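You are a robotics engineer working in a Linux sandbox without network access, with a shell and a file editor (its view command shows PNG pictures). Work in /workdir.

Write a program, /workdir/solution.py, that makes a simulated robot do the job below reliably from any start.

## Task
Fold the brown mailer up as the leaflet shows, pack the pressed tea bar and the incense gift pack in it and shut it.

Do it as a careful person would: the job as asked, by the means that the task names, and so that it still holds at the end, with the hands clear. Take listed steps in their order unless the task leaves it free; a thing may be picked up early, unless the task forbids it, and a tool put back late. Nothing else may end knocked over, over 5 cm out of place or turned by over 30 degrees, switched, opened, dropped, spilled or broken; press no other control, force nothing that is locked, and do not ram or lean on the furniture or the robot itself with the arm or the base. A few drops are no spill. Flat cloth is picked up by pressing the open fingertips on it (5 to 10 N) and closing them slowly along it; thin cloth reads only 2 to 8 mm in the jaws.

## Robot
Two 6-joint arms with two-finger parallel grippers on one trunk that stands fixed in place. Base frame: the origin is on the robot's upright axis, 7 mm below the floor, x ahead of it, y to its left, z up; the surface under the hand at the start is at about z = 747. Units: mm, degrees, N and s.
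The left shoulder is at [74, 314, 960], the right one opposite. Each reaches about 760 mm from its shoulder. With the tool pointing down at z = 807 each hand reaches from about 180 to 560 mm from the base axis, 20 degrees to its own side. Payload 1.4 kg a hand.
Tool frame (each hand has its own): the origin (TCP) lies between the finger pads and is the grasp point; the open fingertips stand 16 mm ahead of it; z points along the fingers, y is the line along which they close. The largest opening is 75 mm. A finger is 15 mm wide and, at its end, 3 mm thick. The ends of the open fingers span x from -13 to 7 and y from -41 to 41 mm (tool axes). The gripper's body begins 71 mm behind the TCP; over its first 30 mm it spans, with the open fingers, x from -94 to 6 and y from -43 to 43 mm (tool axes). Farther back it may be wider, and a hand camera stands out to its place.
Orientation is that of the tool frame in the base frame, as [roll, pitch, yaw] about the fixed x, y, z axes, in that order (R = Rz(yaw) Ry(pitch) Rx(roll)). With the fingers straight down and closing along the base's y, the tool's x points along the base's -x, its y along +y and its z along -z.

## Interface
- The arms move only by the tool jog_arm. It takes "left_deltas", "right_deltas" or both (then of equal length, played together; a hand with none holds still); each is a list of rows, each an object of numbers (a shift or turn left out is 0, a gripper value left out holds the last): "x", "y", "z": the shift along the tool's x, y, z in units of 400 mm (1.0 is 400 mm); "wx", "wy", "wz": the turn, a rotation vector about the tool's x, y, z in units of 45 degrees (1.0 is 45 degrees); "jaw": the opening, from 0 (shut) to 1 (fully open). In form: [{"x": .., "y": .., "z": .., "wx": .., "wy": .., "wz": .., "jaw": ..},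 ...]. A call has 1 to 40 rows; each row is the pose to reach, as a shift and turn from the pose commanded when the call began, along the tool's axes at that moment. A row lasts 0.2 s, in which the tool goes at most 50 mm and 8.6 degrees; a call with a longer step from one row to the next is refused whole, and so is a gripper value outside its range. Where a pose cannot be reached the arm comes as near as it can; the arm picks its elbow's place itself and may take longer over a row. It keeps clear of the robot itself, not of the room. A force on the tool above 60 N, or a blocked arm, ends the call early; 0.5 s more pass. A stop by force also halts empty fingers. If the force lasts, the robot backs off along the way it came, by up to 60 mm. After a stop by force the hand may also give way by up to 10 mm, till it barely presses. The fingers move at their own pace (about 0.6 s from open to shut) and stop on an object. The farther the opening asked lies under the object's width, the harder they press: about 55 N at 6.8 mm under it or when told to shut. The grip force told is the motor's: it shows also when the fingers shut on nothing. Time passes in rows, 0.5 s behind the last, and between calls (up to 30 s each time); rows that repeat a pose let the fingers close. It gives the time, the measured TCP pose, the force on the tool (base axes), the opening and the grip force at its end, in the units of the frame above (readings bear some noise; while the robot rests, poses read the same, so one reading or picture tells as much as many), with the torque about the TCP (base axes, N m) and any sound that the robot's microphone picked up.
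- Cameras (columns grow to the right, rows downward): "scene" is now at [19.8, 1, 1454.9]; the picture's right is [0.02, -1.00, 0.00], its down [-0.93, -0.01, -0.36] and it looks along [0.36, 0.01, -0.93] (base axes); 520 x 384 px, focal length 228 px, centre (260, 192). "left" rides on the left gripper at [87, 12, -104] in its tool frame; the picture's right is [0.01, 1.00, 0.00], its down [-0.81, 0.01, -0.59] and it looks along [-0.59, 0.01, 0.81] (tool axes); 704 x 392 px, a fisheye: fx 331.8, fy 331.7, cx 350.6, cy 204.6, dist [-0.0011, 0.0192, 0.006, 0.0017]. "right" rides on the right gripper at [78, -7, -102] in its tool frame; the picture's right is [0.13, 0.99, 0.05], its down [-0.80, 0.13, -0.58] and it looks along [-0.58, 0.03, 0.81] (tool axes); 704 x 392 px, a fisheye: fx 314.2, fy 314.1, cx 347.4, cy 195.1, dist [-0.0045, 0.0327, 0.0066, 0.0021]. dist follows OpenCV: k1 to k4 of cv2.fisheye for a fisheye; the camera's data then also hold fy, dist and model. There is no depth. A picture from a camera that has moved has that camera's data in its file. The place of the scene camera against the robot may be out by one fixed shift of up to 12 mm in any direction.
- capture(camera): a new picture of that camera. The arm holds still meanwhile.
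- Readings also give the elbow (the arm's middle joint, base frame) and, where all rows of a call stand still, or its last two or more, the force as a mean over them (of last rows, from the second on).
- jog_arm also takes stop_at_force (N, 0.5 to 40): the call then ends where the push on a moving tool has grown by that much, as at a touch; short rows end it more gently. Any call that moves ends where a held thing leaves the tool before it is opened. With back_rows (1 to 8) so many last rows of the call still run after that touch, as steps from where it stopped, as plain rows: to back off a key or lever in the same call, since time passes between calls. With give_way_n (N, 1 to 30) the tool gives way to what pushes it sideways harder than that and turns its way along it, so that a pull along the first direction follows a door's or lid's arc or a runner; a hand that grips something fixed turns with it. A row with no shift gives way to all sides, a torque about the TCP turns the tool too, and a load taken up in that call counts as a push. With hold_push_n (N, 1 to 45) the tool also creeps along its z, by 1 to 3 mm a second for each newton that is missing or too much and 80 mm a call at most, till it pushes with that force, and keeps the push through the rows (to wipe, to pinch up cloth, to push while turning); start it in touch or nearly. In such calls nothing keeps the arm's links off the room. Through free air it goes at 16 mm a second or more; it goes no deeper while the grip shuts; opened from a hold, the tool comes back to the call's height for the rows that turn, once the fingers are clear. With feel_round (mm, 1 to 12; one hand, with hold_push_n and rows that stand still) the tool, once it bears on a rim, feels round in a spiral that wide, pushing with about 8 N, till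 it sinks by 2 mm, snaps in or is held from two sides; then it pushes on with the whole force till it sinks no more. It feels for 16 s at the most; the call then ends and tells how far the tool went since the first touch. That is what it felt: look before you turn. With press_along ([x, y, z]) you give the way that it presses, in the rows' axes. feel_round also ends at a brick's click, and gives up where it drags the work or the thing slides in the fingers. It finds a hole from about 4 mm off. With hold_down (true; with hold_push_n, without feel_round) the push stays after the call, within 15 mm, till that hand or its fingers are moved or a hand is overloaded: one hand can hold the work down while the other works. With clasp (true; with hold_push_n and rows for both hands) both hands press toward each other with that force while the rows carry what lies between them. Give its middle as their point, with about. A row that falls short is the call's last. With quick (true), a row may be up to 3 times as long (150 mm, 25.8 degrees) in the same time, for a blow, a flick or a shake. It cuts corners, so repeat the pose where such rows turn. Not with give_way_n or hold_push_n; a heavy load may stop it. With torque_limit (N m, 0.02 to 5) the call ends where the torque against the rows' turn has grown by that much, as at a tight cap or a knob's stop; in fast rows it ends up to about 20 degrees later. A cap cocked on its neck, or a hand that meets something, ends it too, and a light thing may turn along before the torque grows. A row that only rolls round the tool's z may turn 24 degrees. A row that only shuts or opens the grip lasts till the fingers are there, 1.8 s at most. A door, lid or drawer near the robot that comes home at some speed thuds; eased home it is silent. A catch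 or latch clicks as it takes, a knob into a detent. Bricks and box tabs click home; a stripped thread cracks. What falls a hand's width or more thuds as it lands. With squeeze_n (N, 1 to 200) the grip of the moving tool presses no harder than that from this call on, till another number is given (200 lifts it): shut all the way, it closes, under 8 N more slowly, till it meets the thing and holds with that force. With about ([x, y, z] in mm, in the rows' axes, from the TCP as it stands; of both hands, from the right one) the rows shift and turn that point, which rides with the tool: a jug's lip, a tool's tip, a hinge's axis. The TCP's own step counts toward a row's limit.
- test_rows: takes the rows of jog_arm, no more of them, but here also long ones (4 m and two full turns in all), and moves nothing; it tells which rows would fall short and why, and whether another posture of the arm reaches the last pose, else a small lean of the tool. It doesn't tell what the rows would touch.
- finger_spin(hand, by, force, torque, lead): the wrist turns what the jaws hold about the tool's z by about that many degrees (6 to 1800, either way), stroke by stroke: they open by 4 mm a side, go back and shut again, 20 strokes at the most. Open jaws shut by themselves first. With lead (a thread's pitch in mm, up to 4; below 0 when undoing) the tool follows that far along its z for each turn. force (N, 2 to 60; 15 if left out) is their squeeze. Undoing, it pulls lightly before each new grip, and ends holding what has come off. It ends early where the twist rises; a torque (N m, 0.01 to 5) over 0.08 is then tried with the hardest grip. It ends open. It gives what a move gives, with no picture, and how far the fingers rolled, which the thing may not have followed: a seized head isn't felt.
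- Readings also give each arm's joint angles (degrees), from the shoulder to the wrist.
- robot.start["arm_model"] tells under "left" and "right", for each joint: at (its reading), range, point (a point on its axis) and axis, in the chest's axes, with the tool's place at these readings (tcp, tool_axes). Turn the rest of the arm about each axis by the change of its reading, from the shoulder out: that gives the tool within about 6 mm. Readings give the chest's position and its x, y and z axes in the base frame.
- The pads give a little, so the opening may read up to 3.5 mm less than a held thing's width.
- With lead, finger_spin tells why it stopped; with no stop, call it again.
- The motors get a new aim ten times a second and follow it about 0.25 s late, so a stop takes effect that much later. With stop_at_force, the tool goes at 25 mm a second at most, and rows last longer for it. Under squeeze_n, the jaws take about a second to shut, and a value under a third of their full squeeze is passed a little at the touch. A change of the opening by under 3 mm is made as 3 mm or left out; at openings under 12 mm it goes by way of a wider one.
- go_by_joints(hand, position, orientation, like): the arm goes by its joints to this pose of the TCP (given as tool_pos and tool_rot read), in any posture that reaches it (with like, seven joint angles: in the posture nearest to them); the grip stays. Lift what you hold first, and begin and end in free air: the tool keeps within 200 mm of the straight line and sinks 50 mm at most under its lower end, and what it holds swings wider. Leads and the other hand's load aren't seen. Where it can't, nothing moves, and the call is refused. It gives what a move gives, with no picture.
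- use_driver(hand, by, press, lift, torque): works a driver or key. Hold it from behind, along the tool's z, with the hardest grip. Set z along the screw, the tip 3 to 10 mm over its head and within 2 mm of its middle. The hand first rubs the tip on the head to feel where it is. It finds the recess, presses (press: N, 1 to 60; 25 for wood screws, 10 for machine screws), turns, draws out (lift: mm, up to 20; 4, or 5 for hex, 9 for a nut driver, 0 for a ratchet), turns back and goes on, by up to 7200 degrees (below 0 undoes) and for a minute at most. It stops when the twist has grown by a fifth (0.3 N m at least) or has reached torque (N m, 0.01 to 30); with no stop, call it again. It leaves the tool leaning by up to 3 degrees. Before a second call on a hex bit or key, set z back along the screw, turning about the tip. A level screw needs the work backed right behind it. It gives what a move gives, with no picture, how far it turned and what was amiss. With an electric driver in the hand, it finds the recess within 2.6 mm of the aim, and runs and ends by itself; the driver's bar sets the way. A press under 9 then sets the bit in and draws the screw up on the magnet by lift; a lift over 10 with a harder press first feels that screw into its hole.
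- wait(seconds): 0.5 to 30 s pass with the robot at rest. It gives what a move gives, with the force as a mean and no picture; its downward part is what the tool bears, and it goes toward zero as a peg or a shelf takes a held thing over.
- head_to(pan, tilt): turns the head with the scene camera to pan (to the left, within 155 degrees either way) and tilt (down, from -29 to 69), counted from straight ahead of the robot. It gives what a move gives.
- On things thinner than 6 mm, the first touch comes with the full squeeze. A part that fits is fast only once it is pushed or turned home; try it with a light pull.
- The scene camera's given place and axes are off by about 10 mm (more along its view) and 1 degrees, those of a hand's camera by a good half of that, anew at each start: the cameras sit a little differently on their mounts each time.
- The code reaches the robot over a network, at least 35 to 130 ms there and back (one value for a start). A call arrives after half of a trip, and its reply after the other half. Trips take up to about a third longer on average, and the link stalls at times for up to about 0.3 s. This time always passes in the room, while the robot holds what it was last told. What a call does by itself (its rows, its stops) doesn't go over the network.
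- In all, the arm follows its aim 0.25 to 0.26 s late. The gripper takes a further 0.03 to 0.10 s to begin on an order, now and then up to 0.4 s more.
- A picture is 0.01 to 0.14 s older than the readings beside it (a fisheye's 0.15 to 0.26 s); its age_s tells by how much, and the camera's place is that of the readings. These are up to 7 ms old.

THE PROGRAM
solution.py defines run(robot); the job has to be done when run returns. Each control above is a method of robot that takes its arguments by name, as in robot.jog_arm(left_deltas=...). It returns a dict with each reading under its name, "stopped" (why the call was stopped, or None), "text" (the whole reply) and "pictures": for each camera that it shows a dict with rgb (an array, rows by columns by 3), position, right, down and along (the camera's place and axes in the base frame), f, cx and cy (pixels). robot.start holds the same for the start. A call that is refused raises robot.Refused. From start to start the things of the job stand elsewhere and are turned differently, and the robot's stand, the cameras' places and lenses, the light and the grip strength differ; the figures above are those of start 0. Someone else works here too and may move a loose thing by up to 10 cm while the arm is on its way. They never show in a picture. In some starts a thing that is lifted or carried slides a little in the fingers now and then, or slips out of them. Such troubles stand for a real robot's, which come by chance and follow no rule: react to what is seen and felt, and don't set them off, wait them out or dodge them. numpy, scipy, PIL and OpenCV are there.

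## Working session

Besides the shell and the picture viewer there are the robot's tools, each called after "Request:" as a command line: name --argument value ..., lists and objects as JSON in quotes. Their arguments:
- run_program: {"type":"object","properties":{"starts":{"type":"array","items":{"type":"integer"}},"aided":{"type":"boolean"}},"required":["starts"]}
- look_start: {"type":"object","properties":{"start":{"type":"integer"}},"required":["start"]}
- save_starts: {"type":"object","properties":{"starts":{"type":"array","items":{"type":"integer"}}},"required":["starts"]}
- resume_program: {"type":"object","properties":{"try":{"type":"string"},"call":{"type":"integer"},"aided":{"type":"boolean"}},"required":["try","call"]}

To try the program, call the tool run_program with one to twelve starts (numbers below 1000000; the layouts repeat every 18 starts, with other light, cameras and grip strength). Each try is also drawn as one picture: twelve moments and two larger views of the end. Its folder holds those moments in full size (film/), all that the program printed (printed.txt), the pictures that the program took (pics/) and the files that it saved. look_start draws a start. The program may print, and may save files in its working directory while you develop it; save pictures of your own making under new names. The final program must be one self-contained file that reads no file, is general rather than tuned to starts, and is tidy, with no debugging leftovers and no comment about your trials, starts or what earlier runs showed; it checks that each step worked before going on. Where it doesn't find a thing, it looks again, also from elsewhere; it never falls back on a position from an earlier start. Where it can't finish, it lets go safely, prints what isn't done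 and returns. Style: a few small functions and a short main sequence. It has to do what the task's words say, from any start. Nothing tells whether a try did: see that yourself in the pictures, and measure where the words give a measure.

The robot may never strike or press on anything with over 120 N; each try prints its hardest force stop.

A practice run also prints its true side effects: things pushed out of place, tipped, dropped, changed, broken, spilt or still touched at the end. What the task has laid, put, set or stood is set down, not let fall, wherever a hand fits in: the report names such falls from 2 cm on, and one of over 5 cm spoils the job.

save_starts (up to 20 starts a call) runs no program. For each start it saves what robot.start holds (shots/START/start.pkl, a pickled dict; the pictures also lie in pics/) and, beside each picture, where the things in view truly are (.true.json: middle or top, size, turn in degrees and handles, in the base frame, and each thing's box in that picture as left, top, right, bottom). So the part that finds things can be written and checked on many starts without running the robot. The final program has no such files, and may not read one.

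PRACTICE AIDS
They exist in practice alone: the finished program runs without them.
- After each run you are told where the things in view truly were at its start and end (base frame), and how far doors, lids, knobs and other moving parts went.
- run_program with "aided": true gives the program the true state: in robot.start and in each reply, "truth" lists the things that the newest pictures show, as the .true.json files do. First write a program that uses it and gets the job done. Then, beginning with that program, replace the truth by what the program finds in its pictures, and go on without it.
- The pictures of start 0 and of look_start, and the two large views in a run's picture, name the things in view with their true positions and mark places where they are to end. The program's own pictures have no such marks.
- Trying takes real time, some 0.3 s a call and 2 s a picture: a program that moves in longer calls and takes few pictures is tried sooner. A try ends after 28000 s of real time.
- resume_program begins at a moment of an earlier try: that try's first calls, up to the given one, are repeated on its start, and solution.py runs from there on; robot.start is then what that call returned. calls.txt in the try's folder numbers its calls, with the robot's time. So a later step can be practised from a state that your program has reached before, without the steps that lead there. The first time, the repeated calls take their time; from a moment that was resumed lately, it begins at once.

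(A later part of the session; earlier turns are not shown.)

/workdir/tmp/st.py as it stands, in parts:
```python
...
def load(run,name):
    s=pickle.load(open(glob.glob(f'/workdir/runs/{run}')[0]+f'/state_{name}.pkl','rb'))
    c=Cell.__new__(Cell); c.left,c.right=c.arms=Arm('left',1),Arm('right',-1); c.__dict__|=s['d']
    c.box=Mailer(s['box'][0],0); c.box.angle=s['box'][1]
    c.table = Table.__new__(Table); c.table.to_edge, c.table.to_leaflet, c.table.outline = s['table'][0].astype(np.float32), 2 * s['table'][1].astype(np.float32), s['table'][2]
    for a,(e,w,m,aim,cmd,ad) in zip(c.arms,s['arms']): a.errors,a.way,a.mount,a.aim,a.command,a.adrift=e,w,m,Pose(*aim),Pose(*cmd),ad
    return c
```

Request:
run_program --starts '[112,113,114,115,116,117,118,119,120,121]'

```text
start 112: the program ran to its end; ended at 1426 s after 636 calls; force stops 0; side effects: none; picture: runs/090_start112/film.png
truly, at the start (base frame, mm): brown mailer middle [379.0, 63.0, 745.0], turned -4.0 degrees; pressed tea bar middle [388.0, -111.0, 751.0], turned -11.0 degrees; brown mailer inside top [380.0, 67.0, 746.0], turned -4.0 degrees; incense gift pack middle [397.0, 395.0, 751.0], turned 4.0 degrees; brown mailer left lid wing middle [283.0, 236.0, 745.0], turned to 0.0 degrees (shut 90.0, open 0.0); brown mailer lid middle [391.0, 228.0, 745.0], turned to -0.0 degrees (shut 90.0, open 0.0); brown mailer back wall middle [385.0, 146.0, 745.0], turned to -0.0 degrees (shut 90.0, open 0.0); brown mailer left back ear middle [267.0, 153.0, 745.0], turned to 0.0 degrees (shut 90.0, open 0.0); brown mailer tuck flap middle [397.0, 306.0, 745.0], turned to -0.0 degrees (shut 90.0, open 0.0); brown mailer left outer wall middle [252.0, 72.0, 745.0], turned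 to -0.0 degrees (shut 90.0, open 0.0); brown mailer right lid wing middle [499.0, 221.0, 745.0], turned to 0.0 degrees (shut 90.0, open 0.0); brown mailer left wall top middle [219.0, 74.0, 745.0], turned to -0.0 degrees (shut 90.0, open 0.0); brown mailer right back ear middle [503.0, 136.0, 745.0], turned to 0.0 degrees (shut 90.0, open 0.0); brown mailer left inner wall middle [187.0, 77.0, 745.0], turned to -0.0 degrees (shut 90.0, open 0.0); brown mailer left front ear middle [255.0, -11.0, 745.0], turned to -0.0 degrees (shut 90.0, open 0.0); brown mailer front wall middle [373.0, -20.0, 745.0], turned to 0.0 degrees (shut 90.0, open 0.0)
truly, at the end (base frame, mm): brown mailer right wall top middle [386.0, -96.0, 804.0], turned to 90.2 degrees (shut 90.0, open 0.0); brown mailer left wall top middle [391.0, 94.0, 804.0], turned to 91.4 degrees (shut 90.0, open 0.0); brown mailer right outer wall middle [386.0, -99.0, 774.0], turned to 89.5 degrees (shut 90.0, open 0.0); brown mailer right inner wall middle [386.0, -92.0, 775.0], turned to 89.1 degrees (shut 90.0, open 0.0); brown mailer right lid wing middle [387.0, -88.0, 780.0], turned to 89.8 degrees (shut 90.0, open 0.0); brown mailer left outer wall middle [391.0, 98.0, 774.0], turned to 89.6 degrees (shut 90.0, open 0.0); brown mailer left inner wall middle [391.0, 91.0, 774.0], turned to 89.0 degrees (shut 90.0, open 0.0)
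truly, parts that move: brown mailer left lid wing turns from 90 (shut) to 0 (open) degrees: 0 at the start, -16.2 to 150 on the way, 87.8 at the end; brown mailer lid turns from 90 (shut) to 0 (open) degrees: -0 at the start, -7.8 to 91.3 on the way, 91.3 at the end; brown mailer back wall turns from 90 (shut) to 0 (open) degrees: -0 at the start, -0 to 132 on the way, 91.2 at the end; brown mailer left back ear turns from 90 (shut) to 0 (open) degrees: 0 at the start, 0 to 148.4 on the way, 89.5 at the end; brown mailer tuck flap turns from 90 (shut) to 0 (open) degrees: -0 at the start, -0 to 115.7 on the way, 88.3 at the end; brown mailer left outer wall turns from 90 (shut) to 0 (open) degrees: -0 at the start, -0 to 90.7 on the way, 89.6 at the end; brown mailer right lid wing turns from 90 (shut) to 0 (open) degrees: 0 at the start, 0 to 151.1 on the way, 89.8 at the end; brown mailer left wall top turns from 90 (shut) to 0 (open) degrees: -0 at the start, -0 to 99.3 on the way, 91.4 at the end

start 113: the program ran to its end; ended at 1474 s after 659 calls; force stops 0; side effects: none; picture: runs/090_start113/film.png
truly, at the start (base frame, mm): brown mailer middle [474.0, 10.0, 732.0], turned 140.0 degrees; pressed tea bar middle [391.0, -323.0, 739.0], turned 26.0 degrees; brown mailer inside top [472.0, 6.0, 733.0], turned 140.0 degrees; incense gift pack middle [259.0, 338.0, 739.0], turned 53.0 degrees; brown mailer right inner wall middle [325.0, 133.0, 732.0], turned to 0.0 degrees (shut 90.0, open 0.0); brown mailer right wall top middle [350.0, 112.0, 732.0], turned to 0.0 degrees (shut 90.0, open 0.0); brown mailer lid middle [368.0, -118.0, 732.0], turned to -0.0 degrees (shut 90.0, open 0.0); brown mailer right outer wall middle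 [376.0, 91.0, 732.0], turned to -0.0 degrees (shut 90.0, open 0.0); brown mailer right lid wing middle [285.0, -49.0, 732.0], turned to 0.0 degrees (shut 90.0, open 0.0); brown mailer tuck flap middle [318.0, -178.0, 732.0], turned to -0.0 degrees (shut 90.0, open 0.0); brown mailer right front ear middle [435.0, 149.0, 732.0], turned to -0.0 degrees (shut 90.0, open 0.0); brown mailer back wall middle [421.0, -55.0, 732.0], turned to -0.0 degrees (shut 90.0, open 0.0); brown mailer right back ear middle [330.0, 22.0, 732.0], turned to 0.0 degrees (shut 90.0, open 0.0); brown mailer left lid wing middle [452.0, -187.0, 732.0], turned to 0.0 degrees (shut 90.0, open 0.0); brown mailer front wall middle [527.0, 74.0, 732.0], turned to 0.0 degrees (shut 90.0, open 0.0); brown mailer left back ear middle [513.0, -129.0, 732.0], turned to 0.0 degrees (shut 90.0, open 0.0)
truly, at the end (base frame, mm): brown mailer right wall top middle [389.0, -91.0, 791.0], turned to 90.3 degrees (shut 90.0, open 0.0); brown mailer left wall top middle [396.0, 100.0, 791.0], turned to 90.9 degrees (shut 90.0, open 0.0); brown mailer right outer wall middle [389.0, -94.0, 761.0], turned to 89.5 degrees (shut 90.0, open 0.0); brown mailer left outer wall middle [396.0, 103.0, 761.0], turned to 89.5 degrees (shut 90.0, open 0.0); brown mailer right inner wall middle [389.0, -87.0, 762.0], turned to 89.0 degrees (shut 90.0, open 0.0); brown mailer left inner wall middle [396.0, 96.0, 762.0], turned to 88.4 degrees (shut 90.0, open 0.0); brown mailer right lid wing middle [390.0, -81.0, 767.0], turned to 93.2 degrees (shut 90.0, open 0.0)
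truly, parts that move: brown mailer right inner wall turns from 90 (shut) to 0 (open) degrees: 0 at the start, 0 to 104.8 on the way, 89 at the end; brown mailer right wall top turns from 90 (shut) to 0 (open) degrees: 0 at the start, 0 to 99.1 on the way, 90.3 at the end; brown mailer lid turns from 90 (shut) to 0 (open) degrees: -0 at the start, -9.7 to 91.3 on the way, 91.2 at the end; brown mailer right outer wall turns from 90 (shut) to 0 (open) degrees: -0 at the start, -0 to 93.9 on the way, 89.5 at the end; brown mailer right lid wing turns from 90 (shut) to 0 (open) degrees: 0 at the start, 0 to 156.2 on the way, 93.2 at the end; brown mailer tuck flap turns from 90 (shut) to 0 (open) degrees: -0 at the start, -0 to 118.6 on the way, 88.3 at the end; brown mailer right front ear turns from 90 (shut) to 0 (open) degrees: -0 at the start, -6.2 to 150.7 on the way, 89.5 at the end; brown mailer back wall turns from 90 (shut) to 0 (open) degrees: -0 at the start, -0 to 132.7 on the way, 91.2 at the end

start 114: the program ran to its end; ended at 1537 s after 687 calls; force stops 0; side effects: none; picture: runs/090_start114/film.png
truly, at the start (base frame, mm): brown mailer middle [414.0, -38.0, 744.0], turned 109.0 degrees; pressed tea bar middle [328.0, -416.0, 751.0], turned 93.0 degrees; brown mailer inside top [411.0, -40.0, 745.0], turned 109.0 degrees; incense gift pack middle [479.0, 216.0, 751.0], turned -154.0 degrees; brown mailer right back ear middle [298.0, 47.0, 744.0], turned to 0.0 degrees (shut 90.0, open 0.0); brown mailer right lid wing middle [222.0, 10.0, 744.0], turned to 0.0 degrees (shut 90.0, open 0.0); brown mailer left lid wing middle [293.0, -195.0, 744.0], turned to 0.0 degrees (shut 90.0, open 0.0); brown mailer lid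 middle [258.0, -92.0, 744.0], turned to -0.0 degrees (shut 90.0, open 0.0); brown mailer left back ear middle [375.0, -177.0, 744.0], turned to 0.0 degrees (shut 90.0, open 0.0); brown mailer right outer wall middle [373.0, 83.0, 744.0], turned to -0.0 degrees (shut 90.0, open 0.0); brown mailer back wall middle [335.0, -66.0, 744.0], turned to -0.0 degrees (shut 90.0, open 0.0); brown mailer right wall top middle [362.0, 114.0, 744.0], turned to 0.0 degrees (shut 90.0, open 0.0); brown mailer right inner wall middle [352.0, 144.0, 744.0], turned to 0.0 degrees (shut 90.0, open 0.0); brown mailer tuck flap middle [184.0, -118.0, 744.0], turned to -0.0 degrees (shut 90.0, open 0.0); brown mailer left outer wall middle [456.0, -159.0, 744.0], turned to -0.0 degrees (shut 90.0, open 0.0); brown mailer left wall top middle [467.0, -191.0, 744.0], turned to 0.0 degrees (shut 90.0, open 0.0)
truly, at the end (base frame, mm): brown mailer left wall top middle [377.0, 107.0, 803.0], turned to 90.5 degrees (shut 90.0, open 0.0); brown mailer left outer wall middle [377.0, 110.0, 774.0], turned to 89.6 degrees (shut 90.0, open 0.0); brown mailer right wall top middle [370.0, -83.0, 803.0], turned to 89.8 degrees (shut 90.0, open 0.0); brown mailer left inner wall middle [377.0, 103.0, 774.0], turned to 89.2 degrees (shut 90.0, open 0.0); brown mailer right outer wall middle [370.0, -87.0, 774.0], turned to 89.5 degrees (shut 90.0, open 0.0); brown mailer right inner wall middle [370.0, -80.0, 774.0], turned to 89.5 degrees (shut 90.0, open 0.0); brown mailer right lid wing middle [371.0, -74.0, 779.0], turned to 92.5 degrees (shut 90.0, open 0.0); leaflet middle [637.0, -280.0, 875.0], turned -114.0 degrees; brown mailer front wall middle [319.0, 14.0, 773.0], turned to 89.2 degrees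 (shut 90.0, open 0.0); brown mailer lid middle [374.0, 12.0, 801.0], turned to 91.3 degrees (shut 90.0, open 0.0)
truly, parts that move: brown mailer right back ear turns from 90 (shut) to 0 (open) degrees: 0 at the start, -3.5 to 145 on the way, 89.5 at the end; brown mailer right lid wing turns from 90 (shut) to 0 (open) degrees: 0 at the start, 0 to 154.7 on the way, 92.5 at the end; brown mailer left lid wing turns from 90 (shut) to 0 (open) degrees: 0 at the start, -6.1 to 150.2 on the way, 89.8 at the end; brown mailer lid turns from 90 (shut) to 0 (open) degrees: -0 at the start, -8.5 to 91.3 on the way, 91.3 at the end; brown mailer left back ear turns from 90 (shut) to 0 (open) degrees: 0 at the start, -3.5 to 140.6 on the way, 89.5 at the end; brown mailer right outer wall turns from 90 (shut) to 0 (open) degrees: -0 at the start, -0 to 94 on the way, 89.5 at the end; brown mailer back wall turns from 90 (shut) to 0 (open) degrees: -0 at the start, -0 to 137 on the way, 91.2 at the end; brown mailer right wall top turns from 90 (shut) to 0 (open) degrees: 0 at the start, 0 to 98.1 on the way, 89.8 at the end

start 115: the program ran to its end; ended at 1523 s after 680 calls; force stops 0; side effects: none; picture: runs/090_start115/film.png
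truly, at the start (base frame, mm): brown mailer middle [358.0, -38.0, 736.0], turned -77.0 degrees; pressed tea bar middle [445.0, -325.0, 742.0], turned -177.0 degrees; brown mailer inside top [362.0, -37.0, 737.0], turned -77.0 degrees; incense gift pack middle [237.0, 241.0, 743.0], turned -143.0 degrees; brown mailer right front ear middle [304.0, -172.0, 736.0], turned to -0.0 degrees (shut 90.0, open 0.0); brown mailer right wall top middle [394.0, -195.0, 736.0], turned to 0.0 degrees (shut 90.0, open 0.0); brown mailer right inner wall middle [401.0, -227.0, 736.0], turned to 0.0 degrees (shut 90.0, open 0.0); brown mailer right outer wall middle [386.0, -163.0, 736.0], turned to -0.0 degrees (shut 90.0, open 0.0); brown mailer left wall top middle [322.0, 119.0, 736.0], turned to 0.0 degrees (shut 90.0, open 0.0); brown mailer left outer wall middle [329.0, 87.0, 736.0], turned to -0.0 degrees (shut 90.0, open 0.0); brown mailer left inner wall middle [315.0, 150.0, 736.0], turned to 0.0 degrees (shut 90.0, open 0.0); brown mailer left front ear middle [251.0, 59.0, 736.0], turned to -0.0 degrees (shut 90.0, open 0.0); brown mailer right back ear middle [464.0, -136.0, 736.0], turned to 0.0 degrees (shut 90.0, open 0.0); brown mailer left back ear middle [411.0, 96.0, 736.0], turned to 0.0 degrees (shut 90.0, open 0.0); brown mailer front wall middle [277.0, -57.0, 736.0], turned to 0.0 degrees (shut 90.0, open 0.0); brown mailer back wall middle [439.0, -20.0, 736.0], turned to -0.0 degrees (shut 90.0, open 0.0)
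truly, at the end (base frame, mm): brown mailer right wall top middle [387.0, -99.0, 795.0], turned to 90.8 degrees (shut 90.0, open 0.0); brown mailer left wall top middle [396.0, 91.0, 795.0], turned to 95.0 degrees (shut 90.0, open 0.0); brown mailer right outer wall middle [386.0, -102.0, 766.0], turned to 89.5 degrees (shut 90.0, open 0.0); brown mailer right inner wall middle [387.0, -95.0, 766.0], turned to 88.5 degrees (shut 90.0, open 0.0); brown mailer right lid wing middle [388.0, -90.0, 771.0], turned to 90.2 degrees (shut 90.0, open 0.0); brown mailer left outer wall middle [396.0, 95.0, 766.0], turned to 89.6 degrees (shut 90.0, open 0.0); brown mailer left inner wall middle [395.0, 88.0, 765.0], turned to 85.5 degrees (shut 90.0, open 0.0); brown mailer left lid wing middle [396.0, 84.0, 771.0], turned to 89.1 degrees (shut 90.0, open 0.0)
truly, parts that move: brown mailer right front ear turns from 90 (shut) to 0 (open) degrees: -0 at the start, -2.6 to 146.2 on the way, 89.5 at the end; brown mailer right wall top turns from 90 (shut) to 0 (open) degrees: 0 at the start, 0 to 97.9 on the way, 90.8 at the end; brown mailer right inner wall turns from 90 (shut) to 0 (open) degrees: 0 at the start, 0 to 105.5 on the way, 88.5 at the end; brown mailer right outer wall turns from 90 (shut) to 0 (open) degrees: -0 at the start, -0 to 93.4 on the way, 89.5 at the end; brown mailer left wall top turns from 90 (shut) to 0 (open) degrees: 0 at the start, 0 to 99.2 on the way, 95 at the end; brown mailer left outer wall turns from 90 (shut) to 0 (open) degrees: -0 at the start, -0 to 90.7 on the way, 89.6 at the end; brown mailer left inner wall turns from 90 (shut) to 0 (open) degrees: 0 at the start, 0 to 108.9 on the way, 85.5 at the end; brown mailer left front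 ear turns from 90 (shut) to 0 (open) degrees: -0 at the start, -2.6 to 155.7 on the way, 89.5 at the end
Backing off: the pressed tea bar is not in the hand

start 116: the program ran to its end; ended at 1596 s after 714 calls; force stops 0; side effects: none; picture: runs/090_start116/film.png
truly, at the start (base frame, mm): brown mailer middle [322.0, -92.0, 735.0], turned -136.0 degrees; pressed tea bar middle [378.0, -376.0, 742.0], turned -60.0 degrees; brown mailer inside top [325.0, -95.0, 737.0], turned -136.0 degrees; incense gift pack middle [276.0, 143.0, 743.0], turned -17.0 degrees; brown mailer right back ear middle [294.0, -234.0, 735.0], turned to 0.0 degrees (shut 90.0, open 0.0); brown mailer front wall middle [264.0, -32.0, 735.0], turned to 0.0 degrees (shut 90.0, open 0.0); brown mailer right lid wing middle [359.0, -287.0, 735.0], turned to 0.0 degrees (shut 90.0, open 0.0); brown mailer left front ear middle [350.0, 49.0, 735.0], turned to -0.0 degrees (shut 90.0, open 0.0); brown mailer right outer wall middle [230.0, -181.0, 735.0], turned to -0.0 degrees (shut 90.0, open 0.0); brown mailer back wall middle [380.0, -152.0, 735.0], turned to -0.0 degrees (shut 90.0, open 0.0); brown mailer right wall top middle [207.0, -204.0, 735.0], turned to 0.0 degrees (shut 90.0, open 0.0); brown mailer lid middle [437.0, -211.0, 735.0], turned to -0.0 degrees (shut 90.0, open 0.0); brown mailer right inner wall middle [183.0, -226.0, 735.0], turned to 0.0 degrees (shut 90.0, open 0.0); brown mailer left outer wall middle [414.0, -3.0, 735.0], turned to -0.0 degrees (shut 90.0, open 0.0); brown mailer right front ear middle [180.0, -115.0, 735.0], turned to -0.0 degrees (shut 90.0, open 0.0); brown mailer left wall top middle [438.0, 20.0, 735.0],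 turned to 0.0 degrees (shut 90.0, open 0.0)
truly, at the end (base frame, mm): brown mailer right wall top middle [378.0, -95.0, 794.0], turned to 90.3 degrees (shut 90.0, open 0.0); brown mailer left wall top middle [389.0, 95.0, 794.0], turned to 93.8 degrees (shut 90.0, open 0.0); brown mailer right outer wall middle [378.0, -98.0, 765.0], turned to 89.5 degrees (shut 90.0, open 0.0); brown mailer right inner wall middle [378.0, -91.0, 765.0], turned to 89.0 degrees (shut 90.0, open 0.0); brown mailer left outer wall middle [389.0, 99.0, 765.0], turned to 89.6 degrees (shut 90.0, open 0.0); brown mailer right lid wing middle [379.0, -87.0, 771.0], turned to 89.0 degrees (shut 90.0, open 0.0); brown mailer left inner wall middle [389.0, 92.0, 765.0], turned to 86.2 degrees (shut 90.0, open 0.0); brown mailer left lid wing middle [389.0, 88.0, 771.0], turned to 88.2 degrees (shut 90.0, open 0.0)
truly, parts that move: brown mailer right back ear turns from 90 (shut) to 0 (open) degrees: 0 at the start, -9.2 to 146 on the way, 89.5 at the end; brown mailer front wall turns from 90 (shut) to 0 (open) degrees: 0 at the start, 0 to 137.5 on the way, 89.2 at the end; brown mailer right lid wing turns from 90 (shut) to 0 (open) degrees: 0 at the start, 0 to 146.5 on the way, 89 at the end; brown mailer left front ear turns from 90 (shut) to 0 (open) degrees: -0 at the start, -4.1 to 159.2 on the way, 89.6 at the end; brown mailer right outer wall turns from 90 (shut) to 0 (open) degrees: -0 at the start, -0 to 93.8 on the way, 89.5 at the end; brown mailer back wall turns from 90 (shut) to 0 (open) degrees: -0 at the start, -0 to 140.5 on the way, 91.2 at the end; brown mailer right wall top turns from 90 (shut) to 0 (open) degrees: 0 at the start, 0 to 98 on the way, 90.3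 at the end; brown mailer lid turns from 90 (shut) to 0 (open) degrees: -0 at the start, -10.1 to 91.3 on the way, 91.3 at the end

start 117: the program ran to its end; ended at 1385 s after 627 calls; force stops 0; side effects: none; picture: runs/090_start117/film.png
truly, at the start (base frame, mm): brown mailer middle [399.0, -64.0, 736.0], turned 174.0 degrees; pressed tea bar middle [393.0, 139.0, 744.0], turned -65.0 degrees; brown mailer inside top [399.0, -68.0, 738.0], turned 174.0 degrees; incense gift pack middle [228.0, -560.0, 744.0], turned 153.0 degrees; brown mailer tuck flap middle [373.0, -306.0, 736.0], turned to -0.0 degrees (shut 90.0, open 0.0); brown mailer right lid wing middle [274.0, -218.0, 736.0], turned to 0.0 degrees (shut 90.0, open 0.0); brown mailer lid middle [382.0, -228.0, 736.0], turned to -0.0 degrees (shut 90.0, open 0.0)
truly, at the end (base frame, mm): brown mailer left wall top middle [390.0, 98.0, 795.0], turned to 91.4 degrees (shut 90.0, open 0.0); brown mailer right wall top middle [396.0, -93.0, 795.0], turned to 90.6 degrees (shut 90.0, open 0.0); brown mailer left outer wall middle [390.0, 101.0, 766.0], turned to 89.5 degrees (shut 90.0, open 0.0); brown mailer right outer wall middle [396.0, -96.0, 766.0], turned to 89.5 degrees (shut 90.0, open 0.0); brown mailer left inner wall middle [390.0, 94.0, 766.0], turned to 87.9 degrees (shut 90.0, open 0.0); brown mailer left lid wing middle [391.0, 90.0, 772.0], turned to 89.0 degrees (shut 90.0, open 0.0); brown mailer right inner wall middle [396.0, -89.0, 766.0], turned to 88.7 degrees (shut 90.0, open 0.0); brown mailer right lid wing middle [396.0, -85.0, 772.0], turned to 89.0 degrees (shut 90.0, open 0.0)
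truly, parts that move: brown mailer tuck flap turns from 90 (shut) to 0 (open) degrees: -0 at the start, -0 to 123.1 on the way, 88.3 at the end; brown mailer right lid wing turns from 90 (shut) to 0 (open) degrees: 0 at the start, 0 to 147.1 on the way, 89 at the end; brown mailer lid turns from 90 (shut) to 0 (open) degrees: -0 at the start, -7.3 to 91.3 on the way, 91.3 at the end; brown mailer right back ear turns from 90 (shut) to 0 (open) degrees: 0 at the start, 0 to 143.8 on the way, 89.5 at the end; brown mailer back wall turns from 90 (shut) to 0 (open) degrees: -0 at the start, -0 to 131 on the way, 91.2 at the end; brown mailer left lid wing turns from 90 (shut) to 0 (open) degrees: 0 at the start, -15.9 to 148.1 on the way, 89 at the end; brown mailer right outer wall turns from 90 (shut) to 0 (open) degrees: -0 at the start, -0 to 93.3 on the way, 89.5 at the end; brown mailer right wall top turns from 90 (shut) to 0 (open) degrees: -0 at the start, -0 to 96.6 on the way, 90.6 at the end

start 118: the program ran to its end; ended at 1487 s after 661 calls; force stops 0; side effects: none; picture: runs/090_start118/film.png
truly, at the start (base frame, mm): brown mailer middle [409.0, -34.0, 750.0], turned -145.0 degrees; pressed tea bar middle [349.0, 276.0, 757.0], turned 57.0 degrees; brown mailer inside top [411.0, -37.0, 751.0], turned -145.0 degrees; incense gift pack middle [490.0, -360.0, 757.0], turned 176.0 degrees; brown mailer right wall top middle [277.0, -126.0, 750.0], turned to 0.0 degrees (shut 90.0, open 0.0); brown mailer right outer wall middle [304.0, -107.0, 750.0], turned to -0.0 degrees (shut 90.0, open 0.0); brown mailer right inner wall middle [251.0, -144.0, 750.0], turned to 0.0 degrees (shut 90.0, open 0.0); brown mailer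 right back ear middle [359.0, -169.0, 750.0], turned to 0.0 degrees (shut 90.0, open 0.0); brown mailer front wall middle [361.0, 34.0, 750.0], turned to 0.0 degrees (shut 90.0, open 0.0); brown mailer right front ear middle [265.0, -34.0, 750.0], turned to -0.0 degrees (shut 90.0, open 0.0); brown mailer right lid wing middle [415.0, -232.0, 750.0], turned to 0.0 degrees (shut 90.0, open 0.0); brown mailer left front ear middle [459.0, 101.0, 750.0], turned to -0.0 degrees (shut 90.0, open 0.0); brown mailer back wall middle [457.0, -102.0, 750.0], turned to -0.0 degrees (shut 90.0, open 0.0); brown mailer lid middle [504.0, -170.0, 750.0], turned to -0.0 degrees (shut 90.0, open 0.0); brown mailer left outer wall middle [514.0, 39.0, 750.0], turned to -0.0 degrees (shut 90.0, open 0.0); brown mailer left wall top middle [541.0, 58.0, 750.0], turned to 0.0 degrees (shut 90.0, open 0.0)
truly, at the end (base frame, mm): brown mailer right wall top middle [382.0, -89.0, 809.0], turned to 90.3 degrees (shut 90.0, open 0.0); brown mailer left wall top middle [386.0, 102.0, 809.0], turned to 93.0 degrees (shut 90.0, open 0.0); brown mailer right outer wall middle [382.0, -92.0, 780.0], turned to 89.5 degrees (shut 90.0, open 0.0); brown mailer right inner wall middle [382.0, -85.0, 780.0], turned to 89.0 degrees (shut 90.0, open 0.0); brown mailer right lid wing middle [383.0, -81.0, 785.0], turned to 89.0 degrees (shut 90.0, open 0.0); brown mailer left outer wall middle [386.0, 105.0, 780.0], turned to 89.6 degrees (shut 90.0, open 0.0); brown mailer left inner wall middle [386.0, 98.0, 779.0], turned to 86.3 degrees (shut 90.0, open 0.0); brown mailer left lid wing middle [387.0, 94.0, 785.0], turned to 89.3 degrees (shut 90.0, open 0.0)
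truly, parts that move: brown mailer right wall top turns from 90 (shut) to 0 (open) degrees: 0 at the start, 0 to 99.2 on the way, 90.3 at the end; brown mailer right outer wall turns from 90 (shut) to 0 (open) degrees: -0 at the start, -0 to 94.1 on the way, 89.5 at the end; brown mailer right inner wall turns from 90 (shut) to 0 (open) degrees: 0 at the start, 0 to 106.2 on the way, 89 at the end; brown mailer right back ear turns from 90 (shut) to 0 (open) degrees: 0 at the start, 0 to 144 on the way, 89.5 at the end; brown mailer front wall turns from 90 (shut) to 0 (open) degrees: 0 at the start, 0 to 139.3 on the way, 89.2 at the end; brown mailer right front ear turns from 90 (shut) to 0 (open) degrees: -0 at the start, -6.7 to 148.3 on the way, 89.5 at the end; brown mailer right lid wing turns from 90 (shut) to 0 (open) degrees: 0 at the start, 0 to 153.4 on the way, 89 at the end; brown mailer left front ear turns from 90 (shut) to 0 (open) degrees: -0 at the start, -6.7 to 161.5 on the way, 89.6 at the end

start 119: the program ran to its end; ended at 1532 s after 684 calls; force stops 0; side effects: none; picture: runs/090_start119/film.png
truly, at the start (base frame, mm): brown mailer middle [386.0, -73.0, 741.0], turned -76.0 degrees; pressed tea bar middle [614.0, -383.0, 748.0], turned -92.0 degrees; brown mailer inside top [390.0, -72.0, 742.0], turned -76.0 degrees; incense gift pack middle [452.0, 282.0, 748.0], turned 163.0 degrees; brown mailer right inner wall middle [434.0, -261.0, 741.0], turned to 0.0 degrees (shut 90.0, open 0.0); brown mailer left inner wall middle [338.0, 114.0, 741.0], turned to 0.0 degrees (shut 90.0, open 0.0); brown mailer right front ear middle [336.0, -209.0, 741.0], turned to -0.0 degrees (shut 90.0, open 0.0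); brown mailer right wall top middle [426.0, -229.0, 741.0], turned to 0.0 degrees (shut 90.0, open 0.0); brown mailer left wall top middle [346.0, 82.0, 741.0], turned to 0.0 degrees (shut 90.0, open 0.0); brown mailer right outer wall middle [418.0, -197.0, 741.0], turned to -0.0 degrees (shut 90.0, open 0.0)
truly, at the end (base frame, mm): brown mailer left wall top middle [390.0, 99.0, 800.0], turned to 90.5 degrees (shut 90.0, open 0.0); brown mailer right wall top middle [393.0, -92.0, 800.0], turned to 90.7 degrees (shut 90.0, open 0.0); brown mailer left outer wall middle [390.0, 102.0, 770.0], turned to 89.5 degrees (shut 90.0, open 0.0); brown mailer left inner wall middle [390.0, 95.0, 771.0], turned to 88.8 degrees (shut 90.0, open 0.0); brown mailer right outer wall middle [393.0, -95.0, 770.0], turned to 89.5 degrees (shut 90.0, open 0.0); brown mailer right inner wall middle [393.0, -88.0, 771.0], turned to 88.6 degrees (shut 90.0, open 0.0); brown mailer right lid wing middle [394.0, -84.0, 776.0], turned to 89.0 degrees (shut 90.0, open 0.0)
truly, parts that move: brown mailer right inner wall turns from 90 (shut) to 0 (open) degrees: 0 at the start, 0 to 110.7 on the way, 88.6 at the end; brown mailer left inner wall turns from 90 (shut) to 0 (open) degrees: 0 at the start, 0 to 108.3 on the way, 88.8 at the end; brown mailer right front ear turns from 90 (shut) to 0 (open) degrees: -0 at the start, -5.4 to 149.8 on the way, 90.1 at the end; brown mailer right wall top turns from 90 (shut) to 0 (open) degrees: 0 at the start, 0 to 94 on the way, 90.7 at the end; brown mailer left wall top turns from 90 (shut) to 0 (open) degrees: 0 at the start, 0 to 99.2 on the way, 90.5 at the end; brown mailer right outer wall turns from 90 (shut) to 0 (open) degrees: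 -0 at the start, -0 to 92.6 on the way, 89.5 at the end; brown mailer front wall turns from 90 (shut) to 0 (open) degrees: -0 at the start, -0 to 138.5 on the way, 89.4 at the end; brown mailer right back ear turns from 90 (shut) to 0 (open) degrees: 0 at the start, -0.2 to 141.7 on the way, 89.5 at the end
Backing off: the mailer has moved

start 120: the program ran to its end; ended at 1554 s after 717 calls; force stops 0; side effects: none; picture: runs/090_start120/film.png
truly, at the start (base frame, mm): brown mailer middle [407.0, -257.0, 749.0], turned 19.0 degrees; pressed tea bar middle [368.0, -503.0, 757.0], turned 9.0 degrees; brown mailer inside top [406.0, -253.0, 751.0], turned 19.0 degrees; incense gift pack middle [320.0, 243.0, 756.0], turned 13.0 degrees; brown mailer left inner wall middle [224.0, -318.0, 749.0], turned to 0.0 degrees (shut 90.0, open 0.0); brown mailer left front ear middle [321.0, -372.0, 749.0], turned to -0.0 degrees (shut 90.0, open 0.0); brown mailer left wall top middle [255.0, -308.0, 749.0], turned to 0.0 degrees (shut 90.0, open 0.0); brown mailer left outer wall middle [286.0, -297.0, 749.0], turned to -0.0 degrees (shut 90.0, open 0.0); brown mailer tuck flap middle [330.0, -26.0, 749.0], turned to -0.0 degrees (shut 90.0, open 0.0); brown mailer left back ear middle [269.0, -217.0, 749.0], turned to 0.0 degrees (shut 90.0, open 0.0); brown mailer front wall middle [434.0, -335.0, 749.0], turned to 0.0 degrees (shut 90.0, open 0.0)
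truly, at the end (base frame, mm): brown mailer left wall top middle [402.0, 106.0, 808.0], turned to 91.2 degrees (shut 90.0, open 0.0); brown mailer left outer wall middle [402.0, 109.0, 779.0], turned to 89.5 degrees (shut 90.0, open 0.0); brown mailer right wall top middle [400.0, -85.0, 808.0], turned to 90.5 degrees (shut 90.0, open 0.0); brown mailer left inner wall middle [402.0, 102.0, 779.0], turned to 88.1 degrees (shut 90.0, open 0.0); brown mailer left lid wing middle [403.0, 98.0, 785.0], turned to 88.9 degrees (shut 90.0, open 0.0); brown mailer right outer wall middle [400.0, -88.0, 779.0], turned to 89.5 degrees (shut 90.0, open 0.0); brown mailer right inner wall middle [400.0, -81.0, 779.0], turned to 88.8 degrees (shut 90.0, open 0.0); brown mailer right lid wing middle [401.0, -77.0, 785.0], turned to 89.0 degrees (shut 90.0, open 0.0); brown mailer front wall middle [347.0, 11.0, 779.0], turned to 89.2 degrees (shut 90.0, open 0.0); brown mailer lid middle [401.0, 11.0, 806.0], turned to 91.3 degrees (shut 90.0, open 0.0)
truly, parts that move: brown mailer left inner wall turns from 90 (shut) to 0 (open) degrees: 0 at the start, 0 to 111 on the way, 88.1 at the end; brown mailer left front ear turns from 90 (shut) to 0 (open) degrees: -0 at the start, -3.1 to 158.6 on the way, 89.6 at the end; brown mailer left wall top turns from 90 (shut) to 0 (open) degrees: 0 at the start, 0 to 99.2 on the way, 91.2 at the end; brown mailer left outer wall turns from 90 (shut) to 0 (open) degrees: -0 at the start, -0 to 90.6 on the way, 89.5 at the end; brown mailer tuck flap turns from 90 (shut) to 0 (open) degrees: -0 at the start, -0 to 116.1 on the way, 88.3 at the end; brown mailer left back ear turns from 90 (shut) to 0 (open) degrees: 0 at the start, -1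 to 142.5 on the way, 89.5 at the end; brown mailer front wall turns from 90 (shut) to 0 (open) degrees: 0 at the start, 0 to 137 on the way, 89.2 at the end; brown mailer back wall turns from 90 (shut) to 0 (open) degrees: -0 at the start, -0 to 135.1 on the way, 91.2 at the end

start 121: the program ran to its end; ended at 1441 s after 654 calls; force stops 0; side effects: none; picture: runs/090_start121/film.png
truly, at the start (base frame, mm): brown mailer middle [443.0, 61.0, 744.0], turned -100.0 degrees; pressed tea bar middle [400.0, 354.0, 750.0], turned -172.0 degrees; brown mailer inside top [447.0, 61.0, 745.0], turned -100.0 degrees; incense gift pack middle [426.0, -336.0, 750.0], turned -45.0 degrees; brown mailer right front ear middle [341.0, -41.0, 744.0], turned to -0.0 degrees (shut 90.0, open 0.0); brown mailer left front ear middle [383.0, 193.0, 744.0], turned to -0.0 degrees (shut 90.0, open 0.0); brown mailer front wall middle [361.0, 76.0, 744.0], turned to 0.0 degrees (shut 90.0, open 0.0); brown mailer right wall top middle [415.0, -97.0, 744.0], turned to 0.0 degrees (shut 90.0, open 0.0); brown mailer right inner wall middle [409.0, -129.0, 744.0], turned to 0.0 degrees (shut 90.0, open 0.0); brown mailer right outer wall middle [420.0, -65.0, 744.0], turned to -0.0 degrees (shut 90.0, open 0.0); brown mailer left outer wall middle [466.0, 187.0, 744.0], turned to -0.0 degrees (shut 90.0, open 0.0); brown mailer left wall top middle [471.0, 220.0, 744.0], turned to 0.0 degrees (shut 90.0, open 0.0); brown mailer left inner wall middle [477.0, 251.0, 744.0], turned to 0.0 degrees (shut 90.0, open 0.0); brown mailer right back ear middle [503.0, -70.0, 744.0], turned to 0.0 degrees (shut 90.0, open 0.0); brown mailer left back ear middle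 [545.0, 163.0, 744.0], turned to 0.0 degrees (shut 90.0, open 0.0); brown mailer back wall middle [525.0, 46.0, 744.0], turned to -0.0 degrees (shut 90.0, open 0.0)
truly, at the end (base frame, mm): brown mailer right wall top middle [397.0, -109.0, 803.0], turned to 91.2 degrees (shut 90.0, open 0.0); brown mailer right outer wall middle [397.0, -112.0, 774.0], turned to 89.5 degrees (shut 90.0, open 0.0); brown mailer right inner wall middle [397.0, -105.0, 774.0], turned to 88.1 degrees (shut 90.0, open 0.0); brown mailer right lid wing middle [398.0, -101.0, 779.0], turned to 89.0 degrees (shut 90.0, open 0.0); brown mailer left wall top middle [405.0, 81.0, 803.0], turned to 90.6 degrees (shut 90.0, open 0.0); brown mailer left outer wall middle [405.0, 84.0, 774.0], turned to 89.5 degrees (shut 90.0, open 0.0); brown mailer left inner wall middle [405.0, 77.0, 774.0], turned to 88.7 degrees (shut 90.0, open 0.0)
truly, parts that move: brown mailer right front ear turns from 90 (shut) to 0 (open) degrees: -0 at the start, -4.7 to 152.1 on the way, 89.5 at the end; brown mailer left front ear turns from 90 (shut) to 0 (open) degrees: -0 at the start, -4.7 to 158.5 on the way, 89.5 at the end; brown mailer front wall turns from 90 (shut) to 0 (open) degrees: 0 at the start, 0 to 138.1 on the way, 89.2 at the end; brown mailer right wall top turns from 90 (shut) to 0 (open) degrees: 0 at the start, 0 to 97.5 on the way, 91.2 at the end; brown mailer right inner wall turns from 90 (shut) to 0 (open) degrees: 0 at the start, 0 to 111 on the way, 88.1 at the end; brown mailer right outer wall turns from 90 (shut) to 0 (open) degrees: -0 at the start, -0 to 91.9 on the way, 89.5 at the end; brown mailer left outer wall turns from 90 (shut) to 0 (open) degrees: -0 at the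 start, -0 to 90.6 on the way, 89.5 at the end; brown mailer left wall top turns from 90 (shut) to 0 (open) degrees: 0 at the start, 0 to 99.2 on the way, 90.6 at the end
```

```bash
cd /workdir; for d in runs/090_*; do echo $d; cat $d/printed.txt; done; ls runs/090_start112 runs/090_start112/film; ls runs/090_start112/pics | tail -8; ls runs/090_start112/pics | wc -l
```

```text
runs/090_start112
runs/090_start113
runs/090_start114
runs/090_start115
Backing off: the pressed tea bar is not in the hand
runs/090_start116
runs/090_start117
runs/090_start118
runs/090_start119
Backing off: the mailer has moved
runs/090_start120
runs/090_start121
runs/090_start112:
calls.txt
film
film.png
pics
printed.txt
solution.py

runs/090_start112/film:
00_0s.png
01_166s.png
02_571s.png
03_761s.png
04_880s.png
05_1069s.png
06_1106s.png
07_1153s.png
08_1177s.png
09_1243s.png
10_1351s.png
11_1426s.png
636_scene.json
636_scene.png
662_scene.json
662_scene.png
663_left.json
663_left.png
664_right.json
664_right.png
336
```

View /workdir/runs/090_start115/film.png

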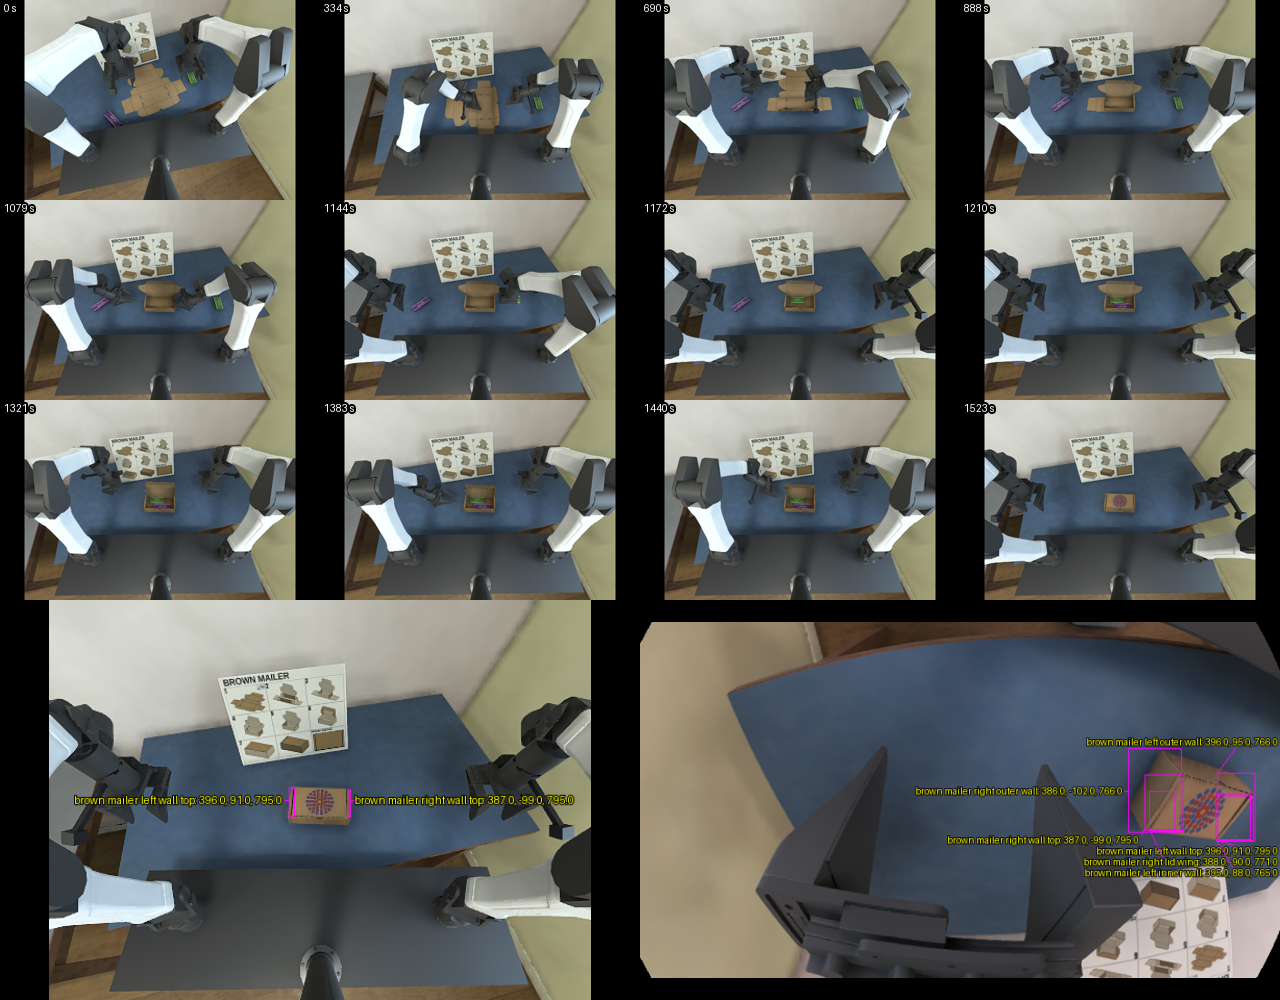

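```bash
cd /workdir && cat > tmp/ends.py <<'EOF'
import sys,glob,json,numpy as np,cv2
rows=[]
def crop(f,P,half,size=170):
    j=json.load(open(f[:-3]+'json'));im=cv2.imread(f)
    d=np.array(P)-j['position'];x,y,z=(d@np.array(j[k]) for k in('right','down','along'))
    if 'dist' in j:
        r=np.hypot(x,y);t=np.arctan2(r,z);u,v=j['f']*t*x/r+j['cx'],j['f']*t*y/r+j['cy']
    else: u,v=j['f']*x/z+j['cx'],j['f']*y/z+j['cy']
    s=size/2/half
    return cv2.warpAffine(im,np.array([[s,0,size/2-s*u],[0,s,size/2-s*v]]),(size,size),flags=cv2.INTER_CUBIC)
for d in sorted(glob.glob('runs/%s_*'%sys.argv[1])):
    L=sorted(glob.glob(d+'/pics/*_left.png'));R=sorted(glob.glob(d+'/pics/*_right.png'));S=sorted(glob.glob(d+'/pics/*_scene.png'))
    n=lambda f:int(f.split('/')[-1].split('_')[0])
    for x in (L,R,S): x.sort(key=n)
    pre=[f for f in S if n(f)<n(L[-2])][-1]
    P=(390,0,785)
    t=[crop(pre,P,48),crop(S[-1],P,48),crop(L[-1],P,125),crop(R[-1],P,125)]
    cv2.putText(t[0],d.split('start')[1],(2,14),0,.5,(0,255,255),1)
    rows.append(np.hstack(t))
if len(rows)%2: rows.append(0*rows[0])
cv2.imwrite('tmp/a.png',np.vstack([np.hstack(rows[i:i+2]) for i in range(0,len(rows),2)]))
EOF
python3 tmp/ends.py 090
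```

```text
(no output)
```

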